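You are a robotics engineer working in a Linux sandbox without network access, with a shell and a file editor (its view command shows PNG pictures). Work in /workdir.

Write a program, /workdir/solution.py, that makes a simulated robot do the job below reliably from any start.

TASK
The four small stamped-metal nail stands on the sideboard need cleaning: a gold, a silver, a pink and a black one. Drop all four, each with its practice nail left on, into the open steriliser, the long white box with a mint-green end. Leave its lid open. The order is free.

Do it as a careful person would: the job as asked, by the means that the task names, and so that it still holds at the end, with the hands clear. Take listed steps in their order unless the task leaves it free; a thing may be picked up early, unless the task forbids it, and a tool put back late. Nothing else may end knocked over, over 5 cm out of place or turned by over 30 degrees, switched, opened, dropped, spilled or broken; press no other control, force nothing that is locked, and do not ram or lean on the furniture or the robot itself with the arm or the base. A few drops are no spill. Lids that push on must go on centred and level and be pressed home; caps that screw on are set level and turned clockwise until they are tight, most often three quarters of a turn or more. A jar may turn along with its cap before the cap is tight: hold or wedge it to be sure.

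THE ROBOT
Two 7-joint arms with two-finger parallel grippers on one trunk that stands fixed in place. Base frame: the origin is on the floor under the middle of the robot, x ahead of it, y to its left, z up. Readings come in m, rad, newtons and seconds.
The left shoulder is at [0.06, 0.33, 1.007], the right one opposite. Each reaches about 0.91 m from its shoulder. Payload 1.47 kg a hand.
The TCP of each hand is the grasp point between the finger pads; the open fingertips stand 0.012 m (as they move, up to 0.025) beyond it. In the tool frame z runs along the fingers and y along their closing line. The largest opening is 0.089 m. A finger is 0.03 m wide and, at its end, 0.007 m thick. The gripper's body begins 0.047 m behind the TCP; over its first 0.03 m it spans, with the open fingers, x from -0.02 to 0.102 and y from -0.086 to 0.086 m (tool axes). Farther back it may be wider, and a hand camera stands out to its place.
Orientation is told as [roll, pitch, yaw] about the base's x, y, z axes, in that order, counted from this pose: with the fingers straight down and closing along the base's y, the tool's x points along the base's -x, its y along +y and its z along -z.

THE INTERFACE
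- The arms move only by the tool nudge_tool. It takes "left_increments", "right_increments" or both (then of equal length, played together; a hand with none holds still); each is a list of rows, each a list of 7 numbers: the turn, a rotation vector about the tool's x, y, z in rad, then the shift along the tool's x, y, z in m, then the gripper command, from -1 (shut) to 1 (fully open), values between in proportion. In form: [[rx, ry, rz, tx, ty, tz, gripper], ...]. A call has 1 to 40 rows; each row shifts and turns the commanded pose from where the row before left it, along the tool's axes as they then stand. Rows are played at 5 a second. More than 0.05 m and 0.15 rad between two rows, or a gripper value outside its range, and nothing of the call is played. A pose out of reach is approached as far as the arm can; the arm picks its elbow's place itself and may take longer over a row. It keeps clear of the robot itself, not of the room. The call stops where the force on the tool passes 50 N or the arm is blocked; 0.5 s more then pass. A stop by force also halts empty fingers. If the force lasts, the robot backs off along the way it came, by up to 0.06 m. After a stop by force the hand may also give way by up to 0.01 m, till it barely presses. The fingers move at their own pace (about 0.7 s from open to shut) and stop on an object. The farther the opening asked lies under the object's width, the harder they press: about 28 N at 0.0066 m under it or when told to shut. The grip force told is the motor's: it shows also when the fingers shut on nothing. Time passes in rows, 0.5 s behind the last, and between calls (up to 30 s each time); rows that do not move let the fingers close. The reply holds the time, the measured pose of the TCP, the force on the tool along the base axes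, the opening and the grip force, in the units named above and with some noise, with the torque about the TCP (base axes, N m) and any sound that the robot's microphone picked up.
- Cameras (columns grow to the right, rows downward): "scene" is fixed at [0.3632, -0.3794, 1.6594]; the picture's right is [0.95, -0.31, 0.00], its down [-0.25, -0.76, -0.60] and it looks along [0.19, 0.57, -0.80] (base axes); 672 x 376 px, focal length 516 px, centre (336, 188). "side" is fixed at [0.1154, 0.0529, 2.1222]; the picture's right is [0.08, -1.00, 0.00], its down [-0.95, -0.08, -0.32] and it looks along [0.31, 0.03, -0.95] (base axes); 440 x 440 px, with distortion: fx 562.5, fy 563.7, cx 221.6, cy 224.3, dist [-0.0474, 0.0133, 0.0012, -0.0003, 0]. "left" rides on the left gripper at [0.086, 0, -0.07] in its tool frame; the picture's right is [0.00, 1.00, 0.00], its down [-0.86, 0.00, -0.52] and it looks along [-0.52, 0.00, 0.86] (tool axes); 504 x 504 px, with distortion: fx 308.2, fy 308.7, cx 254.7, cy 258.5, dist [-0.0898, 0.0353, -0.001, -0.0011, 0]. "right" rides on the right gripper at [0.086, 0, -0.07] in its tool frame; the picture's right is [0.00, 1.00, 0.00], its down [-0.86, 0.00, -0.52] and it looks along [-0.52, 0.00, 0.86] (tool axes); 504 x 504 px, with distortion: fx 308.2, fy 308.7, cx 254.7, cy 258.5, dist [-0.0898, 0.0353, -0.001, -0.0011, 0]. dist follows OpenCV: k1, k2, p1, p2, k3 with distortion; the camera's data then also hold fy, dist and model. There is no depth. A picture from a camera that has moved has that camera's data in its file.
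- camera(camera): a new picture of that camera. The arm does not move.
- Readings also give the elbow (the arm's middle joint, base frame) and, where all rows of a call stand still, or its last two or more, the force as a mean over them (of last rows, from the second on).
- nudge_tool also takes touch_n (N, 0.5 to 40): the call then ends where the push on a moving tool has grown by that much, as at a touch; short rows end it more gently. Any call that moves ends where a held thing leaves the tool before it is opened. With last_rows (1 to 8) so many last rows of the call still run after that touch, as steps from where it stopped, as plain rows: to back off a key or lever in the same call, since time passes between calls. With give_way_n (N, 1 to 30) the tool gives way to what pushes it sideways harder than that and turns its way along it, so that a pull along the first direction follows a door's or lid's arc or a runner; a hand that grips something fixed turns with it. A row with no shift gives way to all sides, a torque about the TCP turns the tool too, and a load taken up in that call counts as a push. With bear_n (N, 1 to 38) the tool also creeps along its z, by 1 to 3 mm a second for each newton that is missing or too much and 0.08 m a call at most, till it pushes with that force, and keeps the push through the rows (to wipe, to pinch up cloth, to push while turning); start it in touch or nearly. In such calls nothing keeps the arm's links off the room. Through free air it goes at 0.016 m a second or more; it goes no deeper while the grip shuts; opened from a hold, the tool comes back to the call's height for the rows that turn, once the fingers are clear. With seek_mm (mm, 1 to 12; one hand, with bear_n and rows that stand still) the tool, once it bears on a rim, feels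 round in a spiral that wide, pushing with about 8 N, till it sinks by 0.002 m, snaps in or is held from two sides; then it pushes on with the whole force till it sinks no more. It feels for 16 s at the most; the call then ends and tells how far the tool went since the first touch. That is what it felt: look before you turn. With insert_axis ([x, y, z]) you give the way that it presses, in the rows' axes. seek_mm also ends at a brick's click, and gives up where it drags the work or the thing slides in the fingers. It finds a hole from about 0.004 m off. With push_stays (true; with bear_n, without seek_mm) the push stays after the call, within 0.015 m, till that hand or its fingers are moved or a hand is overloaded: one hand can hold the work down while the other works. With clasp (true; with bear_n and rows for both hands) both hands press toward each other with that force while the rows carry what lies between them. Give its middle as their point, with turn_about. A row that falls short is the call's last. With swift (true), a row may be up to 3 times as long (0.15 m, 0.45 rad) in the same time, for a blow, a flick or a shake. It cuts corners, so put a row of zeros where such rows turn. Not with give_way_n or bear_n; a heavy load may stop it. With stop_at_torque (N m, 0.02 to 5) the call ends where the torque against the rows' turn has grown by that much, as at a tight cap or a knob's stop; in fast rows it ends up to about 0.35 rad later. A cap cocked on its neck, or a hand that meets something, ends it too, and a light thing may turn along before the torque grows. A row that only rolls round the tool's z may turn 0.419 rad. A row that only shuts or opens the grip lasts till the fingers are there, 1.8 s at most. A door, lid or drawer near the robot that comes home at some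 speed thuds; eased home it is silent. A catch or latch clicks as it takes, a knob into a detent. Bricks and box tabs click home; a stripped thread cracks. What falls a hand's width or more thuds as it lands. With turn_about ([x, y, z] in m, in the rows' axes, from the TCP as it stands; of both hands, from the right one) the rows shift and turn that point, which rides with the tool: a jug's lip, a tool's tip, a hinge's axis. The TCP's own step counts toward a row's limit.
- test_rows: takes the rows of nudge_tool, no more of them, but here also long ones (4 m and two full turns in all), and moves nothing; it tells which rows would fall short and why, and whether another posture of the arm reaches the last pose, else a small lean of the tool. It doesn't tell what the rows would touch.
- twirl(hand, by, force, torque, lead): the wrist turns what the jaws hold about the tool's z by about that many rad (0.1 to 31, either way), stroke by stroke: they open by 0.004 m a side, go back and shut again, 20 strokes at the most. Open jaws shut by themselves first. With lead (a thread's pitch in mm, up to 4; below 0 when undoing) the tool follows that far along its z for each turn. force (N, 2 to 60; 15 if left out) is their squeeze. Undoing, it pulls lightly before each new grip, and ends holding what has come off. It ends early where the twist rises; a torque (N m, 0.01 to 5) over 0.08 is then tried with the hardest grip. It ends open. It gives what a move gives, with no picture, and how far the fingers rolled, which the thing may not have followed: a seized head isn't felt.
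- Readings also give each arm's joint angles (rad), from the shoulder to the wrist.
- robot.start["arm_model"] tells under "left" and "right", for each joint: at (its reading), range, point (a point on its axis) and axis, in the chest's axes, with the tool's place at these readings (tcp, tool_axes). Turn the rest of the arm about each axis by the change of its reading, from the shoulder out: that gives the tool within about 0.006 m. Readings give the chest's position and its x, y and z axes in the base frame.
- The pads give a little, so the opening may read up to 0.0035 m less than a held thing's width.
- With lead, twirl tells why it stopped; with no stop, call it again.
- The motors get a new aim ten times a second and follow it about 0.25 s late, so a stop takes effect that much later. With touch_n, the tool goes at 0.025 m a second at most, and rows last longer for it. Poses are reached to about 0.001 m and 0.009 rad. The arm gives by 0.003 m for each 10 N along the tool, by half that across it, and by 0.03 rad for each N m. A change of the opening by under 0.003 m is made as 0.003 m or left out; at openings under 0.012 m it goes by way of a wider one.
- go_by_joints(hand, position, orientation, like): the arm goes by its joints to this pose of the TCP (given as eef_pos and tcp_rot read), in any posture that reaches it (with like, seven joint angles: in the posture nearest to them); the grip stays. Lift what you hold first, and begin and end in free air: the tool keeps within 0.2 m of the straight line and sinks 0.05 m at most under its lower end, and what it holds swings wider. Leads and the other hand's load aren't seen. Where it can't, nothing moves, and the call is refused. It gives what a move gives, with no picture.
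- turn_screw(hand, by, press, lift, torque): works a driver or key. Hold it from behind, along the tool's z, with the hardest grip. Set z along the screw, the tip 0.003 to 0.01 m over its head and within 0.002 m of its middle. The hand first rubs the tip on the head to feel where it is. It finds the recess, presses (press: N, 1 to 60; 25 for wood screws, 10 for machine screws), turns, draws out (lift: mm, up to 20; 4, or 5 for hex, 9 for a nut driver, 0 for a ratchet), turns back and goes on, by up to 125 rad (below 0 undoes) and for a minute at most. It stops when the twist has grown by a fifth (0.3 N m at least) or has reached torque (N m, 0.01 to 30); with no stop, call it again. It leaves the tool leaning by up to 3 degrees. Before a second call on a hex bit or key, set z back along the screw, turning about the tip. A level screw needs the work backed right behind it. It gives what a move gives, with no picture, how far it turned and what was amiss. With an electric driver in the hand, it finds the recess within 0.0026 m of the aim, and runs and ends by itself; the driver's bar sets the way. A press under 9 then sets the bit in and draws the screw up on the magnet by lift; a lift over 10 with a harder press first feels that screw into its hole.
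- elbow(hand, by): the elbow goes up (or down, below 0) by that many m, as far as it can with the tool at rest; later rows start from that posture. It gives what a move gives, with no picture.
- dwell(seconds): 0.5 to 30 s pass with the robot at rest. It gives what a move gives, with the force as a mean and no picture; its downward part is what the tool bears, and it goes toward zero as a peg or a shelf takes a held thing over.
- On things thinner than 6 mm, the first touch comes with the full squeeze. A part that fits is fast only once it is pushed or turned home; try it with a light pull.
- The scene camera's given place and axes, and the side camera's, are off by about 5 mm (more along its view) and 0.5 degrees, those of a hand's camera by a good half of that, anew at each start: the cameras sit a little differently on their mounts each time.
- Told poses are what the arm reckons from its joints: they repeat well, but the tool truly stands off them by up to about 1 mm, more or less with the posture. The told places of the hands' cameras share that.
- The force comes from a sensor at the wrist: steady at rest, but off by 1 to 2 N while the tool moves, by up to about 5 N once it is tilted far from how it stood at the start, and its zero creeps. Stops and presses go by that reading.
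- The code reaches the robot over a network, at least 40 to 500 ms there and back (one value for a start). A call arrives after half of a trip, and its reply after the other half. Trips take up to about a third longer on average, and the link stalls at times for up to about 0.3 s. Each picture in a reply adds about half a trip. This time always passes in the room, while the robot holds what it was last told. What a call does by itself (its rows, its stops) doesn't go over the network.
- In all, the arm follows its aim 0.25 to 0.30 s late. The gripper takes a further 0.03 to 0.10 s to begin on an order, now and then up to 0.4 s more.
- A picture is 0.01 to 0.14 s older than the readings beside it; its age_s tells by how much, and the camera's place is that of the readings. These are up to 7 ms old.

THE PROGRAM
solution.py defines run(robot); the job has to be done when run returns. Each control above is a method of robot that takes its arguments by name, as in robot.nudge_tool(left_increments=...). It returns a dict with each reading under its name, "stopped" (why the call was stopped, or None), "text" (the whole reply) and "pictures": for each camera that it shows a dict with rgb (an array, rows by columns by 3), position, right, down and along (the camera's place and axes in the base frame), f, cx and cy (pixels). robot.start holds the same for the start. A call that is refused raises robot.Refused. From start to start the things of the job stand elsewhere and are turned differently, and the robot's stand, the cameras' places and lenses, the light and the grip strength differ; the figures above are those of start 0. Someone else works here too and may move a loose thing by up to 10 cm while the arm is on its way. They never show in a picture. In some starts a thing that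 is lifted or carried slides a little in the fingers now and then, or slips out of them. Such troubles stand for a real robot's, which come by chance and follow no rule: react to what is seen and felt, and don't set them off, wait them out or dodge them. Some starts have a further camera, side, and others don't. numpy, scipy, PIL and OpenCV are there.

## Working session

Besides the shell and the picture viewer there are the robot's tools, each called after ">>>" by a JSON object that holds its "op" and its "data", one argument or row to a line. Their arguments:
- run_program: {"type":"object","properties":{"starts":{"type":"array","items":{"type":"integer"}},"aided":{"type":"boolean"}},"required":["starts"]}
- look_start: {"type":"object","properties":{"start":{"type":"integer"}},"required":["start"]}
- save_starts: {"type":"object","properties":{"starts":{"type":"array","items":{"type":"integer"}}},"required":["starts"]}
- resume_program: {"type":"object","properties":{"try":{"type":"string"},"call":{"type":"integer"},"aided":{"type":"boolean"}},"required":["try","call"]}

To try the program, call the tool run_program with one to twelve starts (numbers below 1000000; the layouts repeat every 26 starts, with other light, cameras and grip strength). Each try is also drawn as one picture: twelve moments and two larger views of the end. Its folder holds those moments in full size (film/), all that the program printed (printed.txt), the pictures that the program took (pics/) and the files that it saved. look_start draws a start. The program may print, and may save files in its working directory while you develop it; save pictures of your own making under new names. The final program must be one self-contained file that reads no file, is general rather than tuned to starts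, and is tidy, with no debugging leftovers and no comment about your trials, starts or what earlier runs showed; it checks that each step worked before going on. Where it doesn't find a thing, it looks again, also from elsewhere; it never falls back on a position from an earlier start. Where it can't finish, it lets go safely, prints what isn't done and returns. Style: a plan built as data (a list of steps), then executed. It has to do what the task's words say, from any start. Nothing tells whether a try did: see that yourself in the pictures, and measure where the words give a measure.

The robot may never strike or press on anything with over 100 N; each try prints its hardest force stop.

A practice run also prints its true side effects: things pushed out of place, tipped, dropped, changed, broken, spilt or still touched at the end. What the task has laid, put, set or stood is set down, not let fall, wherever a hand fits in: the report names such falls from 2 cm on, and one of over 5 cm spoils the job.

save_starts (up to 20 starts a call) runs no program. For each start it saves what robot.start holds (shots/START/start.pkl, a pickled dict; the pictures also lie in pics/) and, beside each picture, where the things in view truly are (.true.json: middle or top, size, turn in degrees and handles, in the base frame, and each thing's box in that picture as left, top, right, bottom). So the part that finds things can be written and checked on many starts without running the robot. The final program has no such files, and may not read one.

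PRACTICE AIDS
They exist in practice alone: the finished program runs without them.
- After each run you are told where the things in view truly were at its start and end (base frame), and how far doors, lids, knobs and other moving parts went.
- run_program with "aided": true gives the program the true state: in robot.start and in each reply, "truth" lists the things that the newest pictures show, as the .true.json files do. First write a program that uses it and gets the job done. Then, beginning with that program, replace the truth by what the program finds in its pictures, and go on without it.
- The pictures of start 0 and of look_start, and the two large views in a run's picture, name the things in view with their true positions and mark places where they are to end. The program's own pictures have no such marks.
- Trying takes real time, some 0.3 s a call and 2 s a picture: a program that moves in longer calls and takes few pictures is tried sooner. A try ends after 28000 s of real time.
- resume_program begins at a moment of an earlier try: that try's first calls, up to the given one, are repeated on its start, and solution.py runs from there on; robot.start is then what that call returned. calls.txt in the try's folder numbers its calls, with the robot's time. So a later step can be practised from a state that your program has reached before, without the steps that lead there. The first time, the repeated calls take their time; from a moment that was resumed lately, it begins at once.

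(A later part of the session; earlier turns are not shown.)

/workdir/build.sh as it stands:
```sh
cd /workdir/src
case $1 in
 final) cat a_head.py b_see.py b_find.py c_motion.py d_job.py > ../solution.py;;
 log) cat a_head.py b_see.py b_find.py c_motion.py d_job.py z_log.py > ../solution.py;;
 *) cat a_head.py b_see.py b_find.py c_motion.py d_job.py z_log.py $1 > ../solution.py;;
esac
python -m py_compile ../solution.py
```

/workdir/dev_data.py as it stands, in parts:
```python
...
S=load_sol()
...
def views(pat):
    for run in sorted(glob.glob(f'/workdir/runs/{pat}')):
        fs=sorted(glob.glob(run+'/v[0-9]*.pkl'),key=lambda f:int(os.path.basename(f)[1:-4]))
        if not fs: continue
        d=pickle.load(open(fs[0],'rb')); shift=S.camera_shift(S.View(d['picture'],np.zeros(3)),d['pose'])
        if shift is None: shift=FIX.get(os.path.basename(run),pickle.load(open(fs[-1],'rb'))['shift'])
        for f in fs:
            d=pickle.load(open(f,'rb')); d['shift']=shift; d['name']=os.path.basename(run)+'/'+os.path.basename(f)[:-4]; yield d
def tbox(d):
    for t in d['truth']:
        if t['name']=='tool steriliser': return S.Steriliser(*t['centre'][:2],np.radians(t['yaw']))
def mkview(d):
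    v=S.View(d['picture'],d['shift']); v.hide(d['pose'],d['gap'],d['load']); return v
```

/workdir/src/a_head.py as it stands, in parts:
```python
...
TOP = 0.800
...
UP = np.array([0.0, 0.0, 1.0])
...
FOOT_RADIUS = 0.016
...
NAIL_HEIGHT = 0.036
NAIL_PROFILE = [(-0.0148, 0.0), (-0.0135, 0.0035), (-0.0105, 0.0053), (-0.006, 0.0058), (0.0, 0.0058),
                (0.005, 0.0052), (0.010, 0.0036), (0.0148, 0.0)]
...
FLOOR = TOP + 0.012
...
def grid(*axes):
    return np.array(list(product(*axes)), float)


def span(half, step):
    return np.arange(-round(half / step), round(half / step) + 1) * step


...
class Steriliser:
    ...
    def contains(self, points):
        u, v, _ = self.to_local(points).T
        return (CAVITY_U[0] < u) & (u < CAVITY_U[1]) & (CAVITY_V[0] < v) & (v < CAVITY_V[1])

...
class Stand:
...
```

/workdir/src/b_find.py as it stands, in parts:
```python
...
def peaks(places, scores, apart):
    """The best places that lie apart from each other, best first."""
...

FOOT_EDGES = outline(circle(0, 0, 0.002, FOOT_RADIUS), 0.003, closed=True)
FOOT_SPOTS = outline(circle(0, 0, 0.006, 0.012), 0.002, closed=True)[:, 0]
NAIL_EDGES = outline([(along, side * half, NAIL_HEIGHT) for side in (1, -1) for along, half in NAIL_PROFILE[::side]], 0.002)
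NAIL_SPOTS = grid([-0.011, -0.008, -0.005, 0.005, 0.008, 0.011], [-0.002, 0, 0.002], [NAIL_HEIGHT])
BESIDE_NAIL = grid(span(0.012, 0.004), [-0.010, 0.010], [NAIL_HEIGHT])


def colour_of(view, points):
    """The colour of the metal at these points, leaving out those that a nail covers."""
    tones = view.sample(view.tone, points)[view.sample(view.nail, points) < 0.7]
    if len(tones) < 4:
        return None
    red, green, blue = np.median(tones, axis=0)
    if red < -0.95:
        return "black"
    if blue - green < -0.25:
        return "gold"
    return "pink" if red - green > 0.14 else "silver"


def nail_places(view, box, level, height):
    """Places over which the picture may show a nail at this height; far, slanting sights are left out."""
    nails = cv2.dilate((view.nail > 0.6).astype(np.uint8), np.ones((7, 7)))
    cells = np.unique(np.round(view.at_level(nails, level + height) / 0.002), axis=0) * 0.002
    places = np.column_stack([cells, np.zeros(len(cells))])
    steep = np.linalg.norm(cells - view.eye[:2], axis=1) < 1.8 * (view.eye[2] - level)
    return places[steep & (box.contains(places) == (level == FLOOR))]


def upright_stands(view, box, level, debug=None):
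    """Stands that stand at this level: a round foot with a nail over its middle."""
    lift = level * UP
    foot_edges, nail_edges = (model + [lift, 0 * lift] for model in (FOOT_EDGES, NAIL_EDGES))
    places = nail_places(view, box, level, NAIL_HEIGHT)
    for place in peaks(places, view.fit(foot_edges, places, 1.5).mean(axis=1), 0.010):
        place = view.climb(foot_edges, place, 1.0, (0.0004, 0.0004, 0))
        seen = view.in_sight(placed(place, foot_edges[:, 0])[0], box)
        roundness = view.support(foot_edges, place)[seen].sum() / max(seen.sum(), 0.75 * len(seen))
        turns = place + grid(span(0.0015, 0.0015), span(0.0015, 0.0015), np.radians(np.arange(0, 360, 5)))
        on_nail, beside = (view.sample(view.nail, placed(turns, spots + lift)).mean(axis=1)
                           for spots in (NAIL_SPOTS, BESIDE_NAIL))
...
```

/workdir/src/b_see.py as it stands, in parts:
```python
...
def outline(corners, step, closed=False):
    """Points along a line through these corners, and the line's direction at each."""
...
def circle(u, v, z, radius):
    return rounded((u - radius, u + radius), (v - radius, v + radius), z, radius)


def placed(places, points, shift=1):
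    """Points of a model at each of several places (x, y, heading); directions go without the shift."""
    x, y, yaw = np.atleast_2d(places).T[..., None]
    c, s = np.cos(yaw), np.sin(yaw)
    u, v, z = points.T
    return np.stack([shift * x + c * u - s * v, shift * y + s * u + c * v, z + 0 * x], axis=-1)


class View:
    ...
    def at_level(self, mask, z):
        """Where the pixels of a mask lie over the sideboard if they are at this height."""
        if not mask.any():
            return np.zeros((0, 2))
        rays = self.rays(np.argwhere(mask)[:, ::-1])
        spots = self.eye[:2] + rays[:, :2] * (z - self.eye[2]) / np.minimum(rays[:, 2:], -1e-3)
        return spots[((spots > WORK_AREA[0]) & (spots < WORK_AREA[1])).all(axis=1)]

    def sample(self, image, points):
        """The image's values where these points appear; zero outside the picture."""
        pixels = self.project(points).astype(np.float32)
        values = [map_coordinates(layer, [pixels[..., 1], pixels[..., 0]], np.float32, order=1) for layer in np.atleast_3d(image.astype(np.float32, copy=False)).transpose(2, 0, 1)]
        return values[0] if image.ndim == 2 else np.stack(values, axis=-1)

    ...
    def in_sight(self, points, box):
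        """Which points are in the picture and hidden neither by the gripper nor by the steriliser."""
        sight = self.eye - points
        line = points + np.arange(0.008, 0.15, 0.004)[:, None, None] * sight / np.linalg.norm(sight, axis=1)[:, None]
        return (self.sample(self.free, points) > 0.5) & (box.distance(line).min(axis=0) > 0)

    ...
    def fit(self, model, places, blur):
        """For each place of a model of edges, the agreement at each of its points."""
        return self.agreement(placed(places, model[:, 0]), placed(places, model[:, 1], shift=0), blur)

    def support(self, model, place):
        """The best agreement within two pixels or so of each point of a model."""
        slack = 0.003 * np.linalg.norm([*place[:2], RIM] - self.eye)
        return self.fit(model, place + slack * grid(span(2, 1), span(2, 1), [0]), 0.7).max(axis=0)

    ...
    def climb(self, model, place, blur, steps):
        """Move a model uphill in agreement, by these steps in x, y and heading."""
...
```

View /workdir/view/a.png

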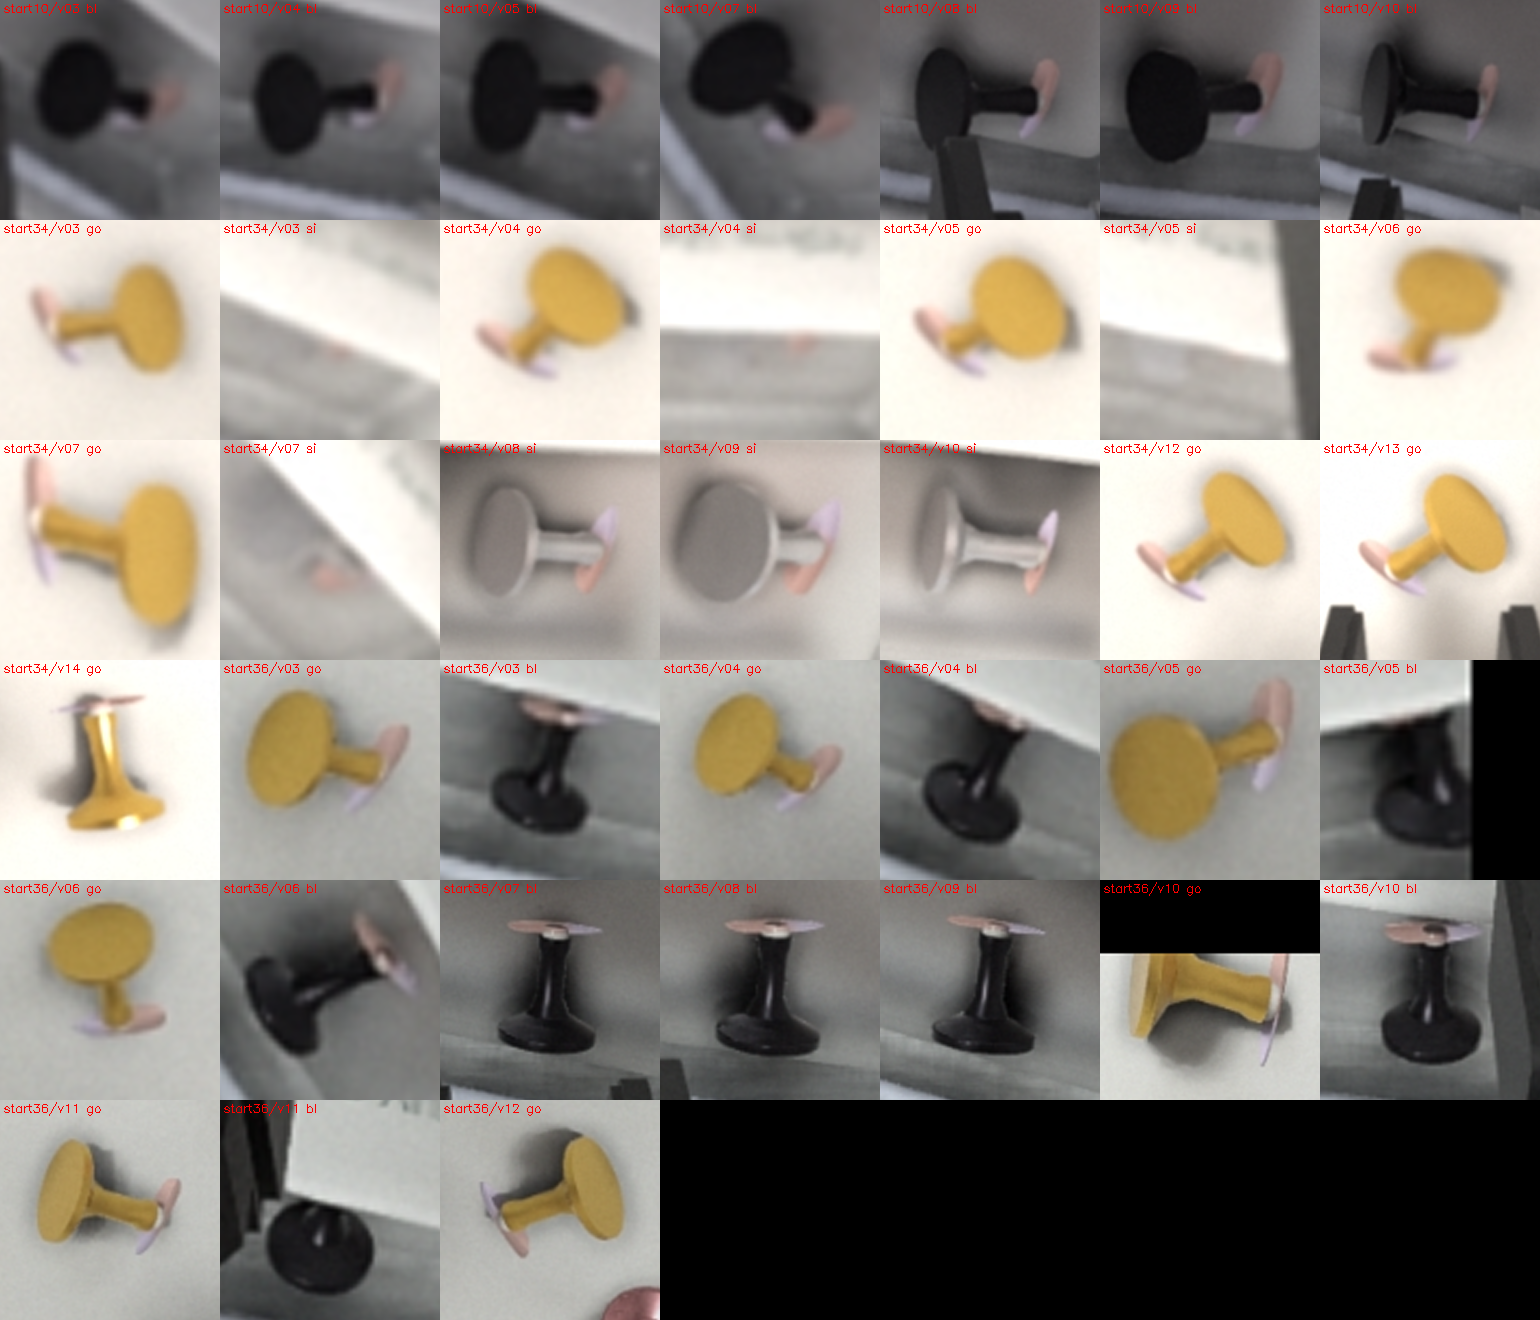

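```bash
cd /workdir && export OMP_NUM_THREADS=1 && cat dev_st.py && python - <<'E'
p='src/b_find.py'; s=open(p).read()
i=s.index('FOOT_EDGES =')
s=s[:i]+'''FOOT_EDGES = outline(circle(0, 0, 0.002, FOOT_RADIUS), 0.003, closed=True)
FOOT_SPOTS = outline(circle(0, 0, 0.006, 0.012), 0.002, closed=True)[:, 0]
STEM_EDGES = np.vstack([outline([(0, side, 0.015), (0, side, 0.032)], 0.0015) for side in (-0.0044, 0.0044)])
STEM_SPOTS = grid([0], span(0.002, 0.002), np.arange(0.004, 0.030, 0.002))
NAIL_EDGES = outline([(along, side * half, NAIL_HEIGHT) for side in (1, -1) for along, half in NAIL_PROFILE[::side]],
                     0.002)
NAIL_SPOTS = grid([-0.011, -0.008, -0.005, 0.005, 0.008, 0.011], [-0.002, 0, 0.002], [NAIL_HEIGHT])
BESIDE_NAIL = grid(span(0.012, 0.004), [-0.010, 0.010], [NAIL_HEIGHT])

# A stand that has tipped over rests on its foot's rim and the long edge of its nail.
TIPPED = Rotation.from_euler("y", 107, degrees=True).as_matrix().T
TIPPED_FOOT = np.array([-0.0344, 0, 0.0163])


def colour_of(view, points):
    """The colour of the metal at these points, leaving out those that a nail covers."""
    tones = view.sample(view.tone, points)[view.sample(view.nail, points) < 0.7]
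    if len(tones) < 4:
        return None
    red, green, blue = np.median(tones, axis=0)
    if red < -0.95:
        return "black"
    if blue - green < -0.25:
        return "gold"
    return "pink" if red - green > 0.14 else "silver"


def nail_places(view, box, level, height, likeness):
    """Places over which the picture may show a nail at this height; far, slanting sights are left out."""
    nails = cv2.dilate((view.nail > likeness).astype(np.uint8), np.ones((7, 7)))
    cells = np.unique(np.round(view.at_level(nails, level + height) / 0.002), axis=0) * 0.002
    places = np.column_stack([cells, np.zeros(len(cells))])
    steep = np.linalg.norm(cells - view.eye[:2], axis=1) < 1.8 * (view.eye[2] - level)
    return places[steep & (box.contains(places) == (level == FLOOR))]


def upright_stands(view, box, level):
    """Stands that stand at this level: a round foot with a nail over its middle."""
    lift = level * UP
    foot_edges, nail_edges = (model + [lift, 0 * lift] for model in (FOOT_EDGES, NAIL_EDGES))
    places = nail_places(view, box, level, NAIL_HEIGHT, 0.6)
    for place in peaks(places, view.fit(foot_edges, places, 1.5).mean(axis=1), 0.010):
        place = view.climb(foot_edges, place, 1.0, (0.0004, 0.0004, 0))
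        seen = view.in_sight(placed(place, foot_edges[:, 0])[0], box)
        roundness = view.support(foot_edges, place)[seen].sum() / max(seen.sum(), 0.75 * len(seen))
        turns = place + grid(span(0.0015, 0.0015), span(0.0015, 0.0015), np.radians(np.arange(0, 360, 5)))
        on_nail, beside = (view.sample(view.nail, placed(turns, spots + lift)).mean(axis=1)
                           for spots in (NAIL_SPOTS, BESIDE_NAIL))
        best = np.argmax(on_nail - beside + view.fit(nail_edges, turns, 1.0).mean(axis=1))
        contrast = on_nail[best] - beside[best]
        metal = placed(place, FOOT_SPOTS + lift)[0]
        colour = colour_of(view, metal[view.in_sight(metal, box)])
        if colour and seen.mean() > 0.5 and roundness > 0.2 and contrast > 0.55:
            yield Stand(colour, np.array([*place[:2], level]), UP, turns[best, 2], 2 * roundness + contrast)


def tipped_stands(view, box, level, debug=None):
    """Stands that lie on their side at this level: a foot, a stem, and a nail across the stem's end."""
    foot = TIPPED_FOOT + level * UP
    rim, stem = (model @ TIPPED + [foot, 0 * foot] for model in (FOOT_EDGES, STEM_EDGES))
    edges = np.vstack([rim, stem])
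    cells = nail_places(view, box, level, 0.006, 0.35)[::2]
    places = (cells[:, None] + grid([0], [0], np.radians(np.arange(0, 360, 10)))).reshape(-1, 3)
    for place in peaks(places, view.fit(edges[::3], places, 2.0).mean(axis=1), 0.010):
        place = view.best(edges, place + grid(span(0.003, 0.001), span(0.003, 0.001), span(0.12, 0.04)), 1.0)
        shape = [view.support(model, place).mean() for model in (rim, stem)]
        across = NAIL_SPOTS[:, [1, 0, 2]] + grid([0], [0], span(0.002, 0.001))[:, None]
        on_nail = max(view.sample(view.nail, placed(place, spots @ TIPPED + foot)).mean() for spots in across)
        colour = colour_of(view, placed(place, STEM_SPOTS @ TIPPED + foot)[0])
        seen = view.in_sight(placed(place, edges[:, 0])[0], box).mean()
        stand = Stand(colour, placed(place, foot[None])[0, 0], placed(place, TIPPED[2:], shift=0)[0, 0], place[2], sum(shape) + on_nail)
        if debug is not None: debug.append((stand, *shape, on_nail, seen))
        if colour and min(shape) > 0.2 and on_nail > 0.2:
            yield stand


def find_stands(view, box):
    """The clearest stand of each colour; no two of them share a place."""
    candidates = [stand for level in (TOP, FLOOR) for stand in upright_stands(view, box, level)]
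    stands = {}
    for stand in sorted(candidates, key=lambda stand: -stand.score):
        if all(np.linalg.norm(stand.foot - other.foot) > 0.024 for other in stands.values()):
            stands.setdefault(stand.colour, stand)
    return stands


'''
open(p,'w').write(s)
E
cat > dev_ly.py <<'E'
import sys,time
from dev_data import *
TP=[];FP=[]
for pat in sys.argv[1:]:
  known={}; 
  for d in views(pat):
    run=d['name'].split('/')[0]
    b=tbox(d) or (S.Steriliser(*d['box']) if d['box'] else None)
    if b is None: continue
    v=mkview(d); up=S.find_stands(v,b); dbg=[]; t0=time.time()
    for lv in (S.TOP,S.FLOOR): list(S.tipped_stands(v,b,lv,dbg))
    dt=time.time()-t0
    L={t['name'].split()[0]:t for t in d['truth'] if t['name'].endswith('stand') and t['tilt']>20 and t['centre'][2]<0.84}
    used=set()
    for c,t in L.items():
        if v.sample(v.free,np.array([t['centre']]))[0]<0.5: continue
        near=[(i,x) for i,x in enumerate(dbg) if np.linalg.norm(x[0].foot+0.018*x[0].axis-t['centre'])<0.006]
        used|={i for i,x in enumerate(dbg) if np.linalg.norm(x[0].foot+0.018*x[0].axis-t['centre'])<0.006}
        u=f"UPRIGHT {up[c].score:.2f} err {np.linalg.norm(up[c].foot[:2]-t['centre'][:2])*1000:.0f}" if c in up else ''
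        if near:
            x=max(near,key=lambda x:x[1][0].score)[1]; st=x[0]
            print('T',d['name'],c,st.colour,np.round(x[1:],2),'err',round(np.linalg.norm(st.foot+0.018*st.axis-t['centre'])*1000,1),round((np.degrees(st.angle)-t['yaw'])%180-90),f'{dt:.1f}s',u)
        else: print('T',d['name'],c,'MISSED',u)
    for i,x in enumerate(dbg):
        if i not in used and x[0].colour and x[0].colour not in up and min(x[1:3])>0.12 and x[3]>0.1: print('   F',d['name'],x[0].colour,np.round(x[1:],2),x[0].foot.round(3))
E
python dev_ly.py '011*' '012*'
```

```text
import sys,time,collections
from dev_data import *
from multiprocessing import Pool
cv2.setNumThreads(1)
def one(a):
    d,b=a; v=mkview(d); t=time.time(); F=S.find_stands(v,b); t=time.time()-t; out=[]
    T={t['name'].split()[0]:t for t in d['truth'] if t['name'].endswith('nail stand') and t['foot_top_z'][0]<0.82}
    for c,s in F.items():
        if c not in T: out.append((d['name'],c,'no truth',s.foot.round(3),round(s.score,2),s.upright)); continue
        e=(s.skin().min(0)+s.skin().max(0))[:2]/2-T[c]['centre'][:2]; up=T[c]['tilt']<20
        ea=(np.degrees(s.angle)-T[c]['yaw']+90)%180-90 if up else 0
        out.append((d['name'],c,'ok' if np.hypot(*e)<0.0065 and abs(ea)<15 and up==s.upright else 'BAD',(e*1000).round(1),round(s.score,2),s.upright,round(ea)))
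    for k in T:
        c=np.array([*T[k]['centre'][:2],T[k]['foot_top_z'][0]])
        if k not in F:
            s=v.in_sight(c+S.FOOT_EDGES[:,0],b).mean(); n=v.in_sight(c+S.NAIL_SPOTS,b).mean()
            if s>0.7 and n>0.8 and np.hypot(*(c-v.eye)[:2])<1.7*(v.eye[2]-c[2]): out.append((d['name'],k,'missed',round(s,2),T[k]['tilt'],c[2]))
    return out,t
jobs=[];b=None
for d in views(sys.argv[1]):
    b=tbox(d) or b; jobs.append((d,b))
res=Pool(2).map(one,jobs); print('time',np.mean([r[1] for r in res])); R=[x for r in res for x in r[0]]
print(collections.Counter(r[2] for r in R))
for up in (True,False):
    ok=[r for r in R if r[2]=='ok' and r[5]==up]
    if ok: print('upright' if up else 'lying',len(ok),'score pct',np.percentile([r[4] for r in ok],[0,1,5,50]).round(2),'err sd',np.std([r[3] for r in ok],axis=0).round(1))
for r in R:
    if r[2]!='ok': print(*r)
T 011_start10/v03 pink pink [0.37 0.29 0.45 1.  ] err 2.2 -3 0.4s 
   F 011_start10/v03 pink [0.15 0.31 0.16 1.  ] [0.443 0.1   0.816]
   F 011_start10/v03 pink [0.23 0.13 0.42 1.  ] [0.443 0.139 0.816]
   F 011_start10/v03 pink [0.19 0.27 0.29 1.  ] [0.44  0.118 0.816]
T 011_start10/v04 pink pink [0.13 0.3  0.34 1.  ] err 5.5 -8 0.4s 
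   F 011_start10/v04 pink [0.26 0.29 0.2  1.  ] [0.439 0.141 0.816]
   F 011_start10/v04 pink [0.33 0.23 0.36 1.  ] [0.446 0.142 0.816]
T 011_start10/v05 pink silver [0.11 0.25 0.22 1.  ] err 4.2 -6 0.4s 
   F 011_start10/v05 pink [0.28 0.24 0.36 1.  ] [0.446 0.141 0.816]
T 011_start10/v06 pink MISSED 
   F 011_start10/v06 silver [0.27 0.61 0.15 1.  ] [ 0.496 -0.266  0.816]
   F 011_start10/v06 silver [0.29 0.39 0.2  1.  ] [ 0.495 -0.381  0.816]
   F 011_start10/v06 silver [0.18 0.6  0.11 1.  ] [ 0.483 -0.282  0.816]
   F 011_start10/v06 silver [0.23 0.48 0.24 1.  ] [ 0.492 -0.267  0.816]
   F 011_start10/v06 pink [0.25 0.32 0.39 1.  ] [ 0.502 -0.308  0.816]
   F 011_start10/v06 pink [0.23 0.41 0.62 1.  ] [ 0.494 -0.32   0.816]
   F 011_start10/v06 pink [0.32 0.32 0.69 1.  ] [ 0.505 -0.302  0.816]
   F 011_start10/v06 black [0.17 0.32 0.1  1.  ] [ 0.641 -0.475  0.816]
   F 011_start10/v06 silver [0.22 0.44 0.54 1.  ] [ 0.481 -0.311  0.816]
   F 011_start10/v06 silver [0.13 0.35 0.39 1.  ] [ 0.458 -0.325  0.816]
   F 011_start10/v06 silver [0.19 0.32 0.18 1.  ] [ 0.501 -0.252  0.816]
   F 011_start10/v06 black [0.32 0.32 0.18 1.  ] [ 0.514 -0.268  0.816]
T 011_start10/v07 pink pink [0.26 0.28 0.47 1.  ] err 5.1 9 0.5s 
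   F 011_start10/v07 pink [0.23 0.47 0.28 1.  ] [0.46  0.049 0.816]
   F 011_start10/v07 pink [0.14 0.34 0.31 1.  ] [0.445 0.086 0.816]
   F 011_start10/v07 pink [0.19 0.26 0.12 1.  ] [0.436 0.118 0.816]
T 011_start10/v12 pink pink [0.29 0.45 0.49 1.  ] err 5.7 -3 0.4s 
   F 011_start10/v12 pink [0.33 0.39 0.12 1.  ] [0.443 0.14  0.816]
   F 011_start10/v12 pink [0.34 0.26 0.15 1.  ] [0.451 0.141 0.816]
T 011_start10/v13 pink pink [0.25 0.51 0.5  1.  ] err 2.1 0 0.4s 
   F 011_start10/v13 pink [0.25 0.27 0.2  1.  ] [0.456 0.051 0.816]
T 011_start10/v14 pink pink [0.3  0.47 0.84 1.  ] err 0.4 -1 0.3s 
   F 011_start10/v14 pink [0.12 0.37 0.2  1.  ] [0.451 0.145 0.816]
T 011_start10/v15 pink pink [0.18 0.4  0.35 1.  ] err 4.2 -10 0.3s 
   F 011_start10/v15 pink [0.26 0.42 0.35 1.  ] [0.451 0.139 0.816]
   F 011_start10/v15 pink [0.21 0.31 0.1  1.  ] [0.445 0.141 0.816]
T 011_start10/v16 pink pink [0.29 0.52 0.54 1.  ] err 3.5 -5 0.3s 
T 012_start10/v03 black black [0.51 0.34 0.35 1.  ] err 2.1 -8 0.5s 
   F 012_start10/v03 black [0.54 0.3  0.4  1.  ] [0.692 0.224 0.828]
   F 012_start10/v03 black [0.53 0.26 0.32 1.  ] [0.691 0.223 0.828]
   F 012_start10/v03 black [0.52 0.19 0.31 1.  ] [0.691 0.221 0.828]
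T 012_start10/v04 black black [0.5  0.5  0.43 1.  ] err 5.9 -1 0.5s 
   F 012_start10/v04 black [0.48 0.48 0.28 1.  ] [0.692 0.225 0.828]
   F 012_start10/v04 black [0.35 0.27 0.32 1.  ] [0.687 0.224 0.828]
T 012_start10/v05 black black [0.41 0.46 0.35 1.  ] err 1.3 -3 0.5s 
   F 012_start10/v05 black [0.31 0.29 0.18 0.78] [0.718 0.241 0.816]
   F 012_start10/v05 black [0.48 0.47 0.47 1.  ] [0.692 0.225 0.828]
   F 012_start10/v05 black [0.47 0.42 0.36 1.  ] [0.69  0.223 0.828]
   F 012_start10/v05 black [0.29 0.25 0.17 0.95] [0.683 0.219 0.828]
   F 012_start10/v06 silver [0.34 0.44 0.36 1.  ] [ 0.495 -0.381  0.816]
   F 012_start10/v06 silver [0.27 0.36 0.46 1.  ] [ 0.501 -0.319  0.816]
   F 012_start10/v06 silver [0.17 0.43 0.16 1.  ] [ 0.506 -0.252  0.816]
   F 012_start10/v06 silver [0.24 0.43 0.25 1.  ] [ 0.494 -0.266  0.816]
   F 012_start10/v06 silver [0.13 0.55 0.35 1.  ] [ 0.484 -0.3    0.816]
   F 012_start10/v06 silver [0.27 0.41 0.19 1.  ] [ 0.498 -0.372  0.816]
   F 012_start10/v06 silver [0.21 0.44 0.62 1.  ] [ 0.484 -0.31   0.816]
   F 012_start10/v06 silver [0.13 0.58 0.31 1.  ] [ 0.495 -0.276  0.816]
   F 012_start10/v06 silver [0.26 0.29 0.33 1.  ] [ 0.508 -0.305  0.816]
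T 012_start10/v07 black black [0.54 0.35 0.54 1.  ] err 5.0 -11 0.5s 
   F 012_start10/v07 black [0.53 0.28 0.71 1.  ] [0.693 0.223 0.828]
   F 012_start10/v07 black [0.33 0.26 0.51 0.82] [0.715 0.231 0.828]
T 012_start10/v08 black black [0.39 0.54 0.85 0.87] err 4.4 -1 0.1s 
   F 012_start10/v08 black [0.25 0.39 0.27 0.93] [0.689 0.224 0.828]
   F 012_start10/v08 silver [0.19 0.19 0.2  0.95] [0.711 0.263 0.828]
T 012_start10/v09 black black [0.55 0.39 0.85 1.  ] err 3.7 -1 0.1s 
   F 012_start10/v09 silver [0.31 0.26 0.44 0.4 ] [0.734 0.251 0.828]
   F 012_start10/v09 black [0.21 0.4  0.35 0.89] [0.703 0.232 0.828]
   F 012_start10/v09 black [0.36 0.22 0.43 1.  ] [0.693 0.227 0.828]
T 012_start10/v10 black black [0.46 0.5  0.82 1.  ] err 4.4 -1 0.1s 
   F 012_start10/v10 silver [0.29 0.57 0.2  0.93] [0.701 0.226 0.828]
   F 012_start10/v10 black [0.29 0.19 0.26 1.  ] [0.687 0.225 0.828]
T 012_start34/v03 gold gold [0.59 0.62 0.23 1.  ] err 2.6 -2 0.3s 
T 012_start34/v03 silver MISSED 
   F 012_start34/v03 silver [0.44 0.31 0.11 1.  ] [ 0.538 -0.007  0.816]
   F 012_start34/v03 silver [0.22 0.56 0.11 1.  ] [0.511 0.331 0.816]
T 012_start34/v04 gold gold [0.53 0.51 0.31 1.  ] err 2.4 0 0.4s 
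T 012_start34/v04 silver MISSED 
   F 012_start34/v04 silver [0.15 0.41 0.47 1.  ] [0.533 0.343 0.816]
   F 012_start34/v04 silver [0.24 0.29 0.14 1.  ] [0.498 0.333 0.816]
T 012_start34/v05 gold gold [0.55 0.43 0.43 1.  ] err 1.6 0 0.3s 
T 012_start34/v05 silver MISSED 
   F 012_start34/v05 pink [0.14 0.26 0.12 1.  ] [0.496 0.131 0.816]
   F 012_start34/v05 silver [0.17 0.32 0.74 1.  ] [0.532 0.34  0.816]
   F 012_start34/v05 silver [0.41 0.2  0.23 1.  ] [ 0.54  -0.005  0.816]
T 012_start34/v06 gold gold [0.54 0.48 0.28 1.  ] err 2.8 -3 0.8s 
   F 012_start34/v06 silver [0.28 0.64 0.16 1.  ] [ 0.55  -0.269  0.816]
   F 012_start34/v06 silver [0.21 0.63 0.15 1.  ] [ 0.536 -0.283  0.816]
   F 012_start34/v06 silver [0.29 0.44 0.18 1.  ] [ 0.559 -0.385  0.816]
   F 012_start34/v06 silver [0.25 0.52 0.2  1.  ] [ 0.541 -0.269  0.816]
   F 012_start34/v06 silver [0.14 0.63 0.12 1.  ] [ 0.534 -0.292  0.816]
   F 012_start34/v06 silver [0.15 0.54 0.43 1.  ] [ 0.533 -0.307  0.816]
   F 012_start34/v06 silver [0.18 0.32 0.19 1.  ] [ 0.525 -0.351  0.816]
   F 012_start34/v06 silver [0.17 0.46 0.37 1.  ] [ 0.568 -0.314  0.816]
T 012_start34/v07 gold gold [0.58 0.57 0.37 1.  ] err 0.6 5 0.4s 
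T 012_start34/v07 silver MISSED 
   F 012_start34/v07 silver [0.13 0.42 0.49 0.95] [0.536 0.343 0.816]
   F 012_start34/v07 silver [0.16 0.21 0.11 0.96] [0.688 0.243 0.828]
T 012_start34/v08 silver silver [0.35 0.56 0.86 1.  ] err 2.3 2 0.1s 
   F 012_start34/v08 silver [0.26 0.39 0.31 1.  ] [0.668 0.241 0.828]
   F 012_start34/v08 silver [0.21 0.2  0.52 1.  ] [0.665 0.241 0.828]
T 012_start34/v09 silver silver [0.42 0.31 0.89 1.  ] err 2.2 0 0.1s 
   F 012_start34/v09 silver [0.36 0.24 0.39 1.  ] [0.668 0.241 0.828]
   F 012_start34/v09 silver [0.19 0.18 0.27 1.  ] [0.702 0.283 0.828]
T 012_start34/v10 silver silver [0.33 0.64 0.81 1.  ] err 2.2 0 0.1s 
   F 012_start34/v10 silver [0.29 0.45 0.14 1.  ] [0.665 0.238 0.828]
   F 012_start34/v10 silver [0.2  0.23 0.48 0.87] [0.66  0.239 0.828]
T 012_start34/v12 gold gold [0.59 0.57 0.71 1.  ] err 2.0 -2 0.2s 
   F 012_start34/v12 pink [0.41 0.27 0.14 0.73] [0.497 0.14  0.816]
   F 012_start34/v12 pink [0.17 0.23 0.23 0.95] [0.518 0.155 0.816]
T 012_start34/v13 gold gold [0.58 0.6  0.63 1.  ] err 2.2 0 0.1s 
   F 012_start34/v13 silver [0.24 0.31 0.24 1.  ] [ 0.538 -0.006  0.816]
T 012_start34/v14 gold gold [0.36 0.54 0.39 1.  ] err 1.9 0 0.3s 
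   F 012_start34/v14 pink [0.28 0.56 0.19 1.  ] [0.511 0.145 0.816]
   F 012_start34/v14 pink [0.24 0.42 0.36 0.85] [0.501 0.171 0.816]
   F 012_start34/v14 pink [0.23 0.3  0.55 0.93] [0.505 0.169 0.816]
   F 012_start34/v14 silver [0.15 0.26 0.23 1.  ] [0.548 0.014 0.816]
   F 012_start34/v14 pink [0.19 0.3  0.28 1.  ] [0.517 0.167 0.816]
   F 012_start34/v14 silver [0.18 0.26 0.2  1.  ] [0.511 0.18  0.816]
   F 012_start34/v14 pink [0.19 0.19 0.35 0.93] [0.491 0.163 0.816]
   F 012_start34/v14 silver [0.14 0.33 0.27 1.  ] [0.51  0.157 0.816]
   F 012_start34/v14 pink [0.13 0.22 0.38 0.87] [0.489 0.166 0.816]
T 012_start36/v03 gold gold [0.54 0.38 0.43 1.  ] err 3.5 1 0.4s 
T 012_start36/v03 black black [0.45 0.24 0.49 0.98] err 5.3 0 0.4s 
   F 012_start36/v03 black [0.17 0.23 0.11 1.  ] [0.703 0.193 0.828]
T 012_start36/v04 gold gold [0.56 0.36 0.52 1.  ] err 3.5 1 0.4s 
T 012_start36/v04 black black [0.44 0.26 0.17 0.91] err 3.7 2 0.4s 
T 012_start36/v05 gold gold [0.54 0.39 0.53 1.  ] err 3.4 -2 0.8s 
T 012_start36/v05 black MISSED 
   F 012_start36/v05 silver [0.34 0.41 0.26 1.  ] [ 0.496 -0.379  0.816]
   F 012_start36/v05 silver [0.2  0.58 0.19 1.  ] [ 0.502 -0.267  0.816]
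   F 012_start36/v05 silver [0.28 0.37 0.37 1.  ] [ 0.493 -0.377  0.816]
   F 012_start36/v05 gold [0.43 0.31 0.22 1.  ] [0.46  0.132 0.816]
   F 012_start36/v05 silver [0.14 0.46 0.5  1.  ] [ 0.482 -0.302  0.816]
   F 012_start36/v05 silver [0.23 0.34 0.38 1.  ] [ 0.498 -0.325  0.816]
   F 012_start36/v05 silver [0.17 0.28 0.18 1.  ] [ 0.472 -0.349  0.816]
   F 012_start36/v05 silver [0.18 0.31 0.32 1.  ] [ 0.47  -0.332  0.816]
   F 012_start36/v05 silver [0.29 0.31 0.37 1.  ] [ 0.503 -0.307  0.816]
T 012_start36/v06 gold gold [0.55 0.45 0.5  1.  ] err 3.2 1 0.4s 
T 012_start36/v06 black black [0.41 0.31 0.71 1.  ] err 2.0 0 0.4s 
T 012_start36/v07 black black [0.41 0.36 0.9  1.  ] err 1.1 2 0.0s 
   F 012_start36/v07 black [0.18 0.24 0.45 1.  ] [0.696 0.212 0.828]
T 012_start36/v08 black black [0.41 0.43 0.92 1.  ] err 1.1 2 0.1s 
   F 012_start36/v08 silver [0.2  0.31 0.51 1.  ] [0.698 0.216 0.828]
   F 012_start36/v08 black [0.17 0.22 0.43 1.  ] [0.699 0.193 0.828]
T 012_start36/v09 black black [0.35 0.45 0.81 1.  ] err 0.1 2 0.1s 
   F 012_start36/v09 silver [0.2  0.25 0.44 1.  ] [0.7   0.198 0.828]
   F 012_start36/v09 black [0.21 0.19 0.42 1.  ] [0.696 0.213 0.828]
T 012_start36/v10 gold gold [0.25 0.53 0.71 0.73] err 2.3 -2 0.2s 
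T 012_start36/v10 black black [0.38 0.39 0.73 0.91] err 0.8 7 0.2s 
T 012_start36/v11 gold gold [0.52 0.51 0.66 1.  ] err 2.8 1 0.3s 
T 012_start36/v11 black MISSED 
   F 012_start36/v11 gold [0.21 0.27 0.15 1.  ] [0.456 0.13  0.816]
T 012_start36/v12 gold gold [0.49 0.59 0.7  1.  ] err 3.0 0 0.3s 
   F 012_start8/v05 silver [0.15 0.43 0.23 0.  ] [0.776 0.235 0.816]
   F 012_start8/v05 silver [0.13 0.39 0.44 0.96] [0.532 0.363 0.816]
   F 012_start8/v05 silver [0.12 0.39 0.43 0.  ] [0.775 0.235 0.816]
   F 012_start8/v05 silver [0.22 0.23 0.4  1.  ] [0.514 0.37  0.816]
   F 012_start8/v06 silver [0.22 0.61 0.14 1.  ] [ 0.546 -0.268  0.816]
   F 012_start8/v06 silver [0.13 0.59 0.11 1.  ] [ 0.534 -0.277  0.816]
   F 012_start8/v06 silver [0.32 0.31 0.24 1.  ] [ 0.552 -0.378  0.816]
   F 012_start8/v06 silver [0.21 0.51 0.19 1.  ] [ 0.537 -0.268  0.816]
   F 012_start8/v06 silver [0.2  0.3  0.38 1.  ] [ 0.529 -0.356  0.816]
   F 012_start8/v06 silver [0.19 0.45 0.42 1.  ] [ 0.531 -0.317  0.816]
   F 012_start8/v06 silver [0.29 0.29 0.32 1.  ] [ 0.542 -0.369  0.816]
   F 012_start8/v06 silver [0.14 0.3  0.28 1.  ] [ 0.506 -0.326  0.816]
   F 012_start8/v06 silver [0.22 0.43 0.17 1.  ] [ 0.533 -0.323  0.816]
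   F 012_start8/v06 silver [0.22 0.34 0.5  1.  ] [ 0.537 -0.37   0.816]
   F 012_start8/v06 silver [0.12 0.53 0.18 1.  ] [ 0.529 -0.301  0.816]
   F 012_start8/v06 silver [0.12 0.43 0.31 1.  ] [ 0.557 -0.348  0.816]
   F 012_start8/v06 silver [0.15 0.3  0.18 1.  ] [ 0.521 -0.348  0.816]
   F 012_start8/v08 silver [0.13 0.3  0.42 1.  ] [0.711 0.224 0.828]
   F 012_start8/v09 silver [0.17 0.26 0.34 0.98] [0.723 0.232 0.816]
   F 012_start8/v10 silver [0.19 0.18 0.38 0.87] [0.726 0.233 0.816]
   F 012_start8/v10 silver [0.18 0.17 0.22 0.87] [0.72  0.234 0.828]
```

```bash
cd /workdir && sh build.sh log && grep -c "" solution.py
```

```text
1010
```

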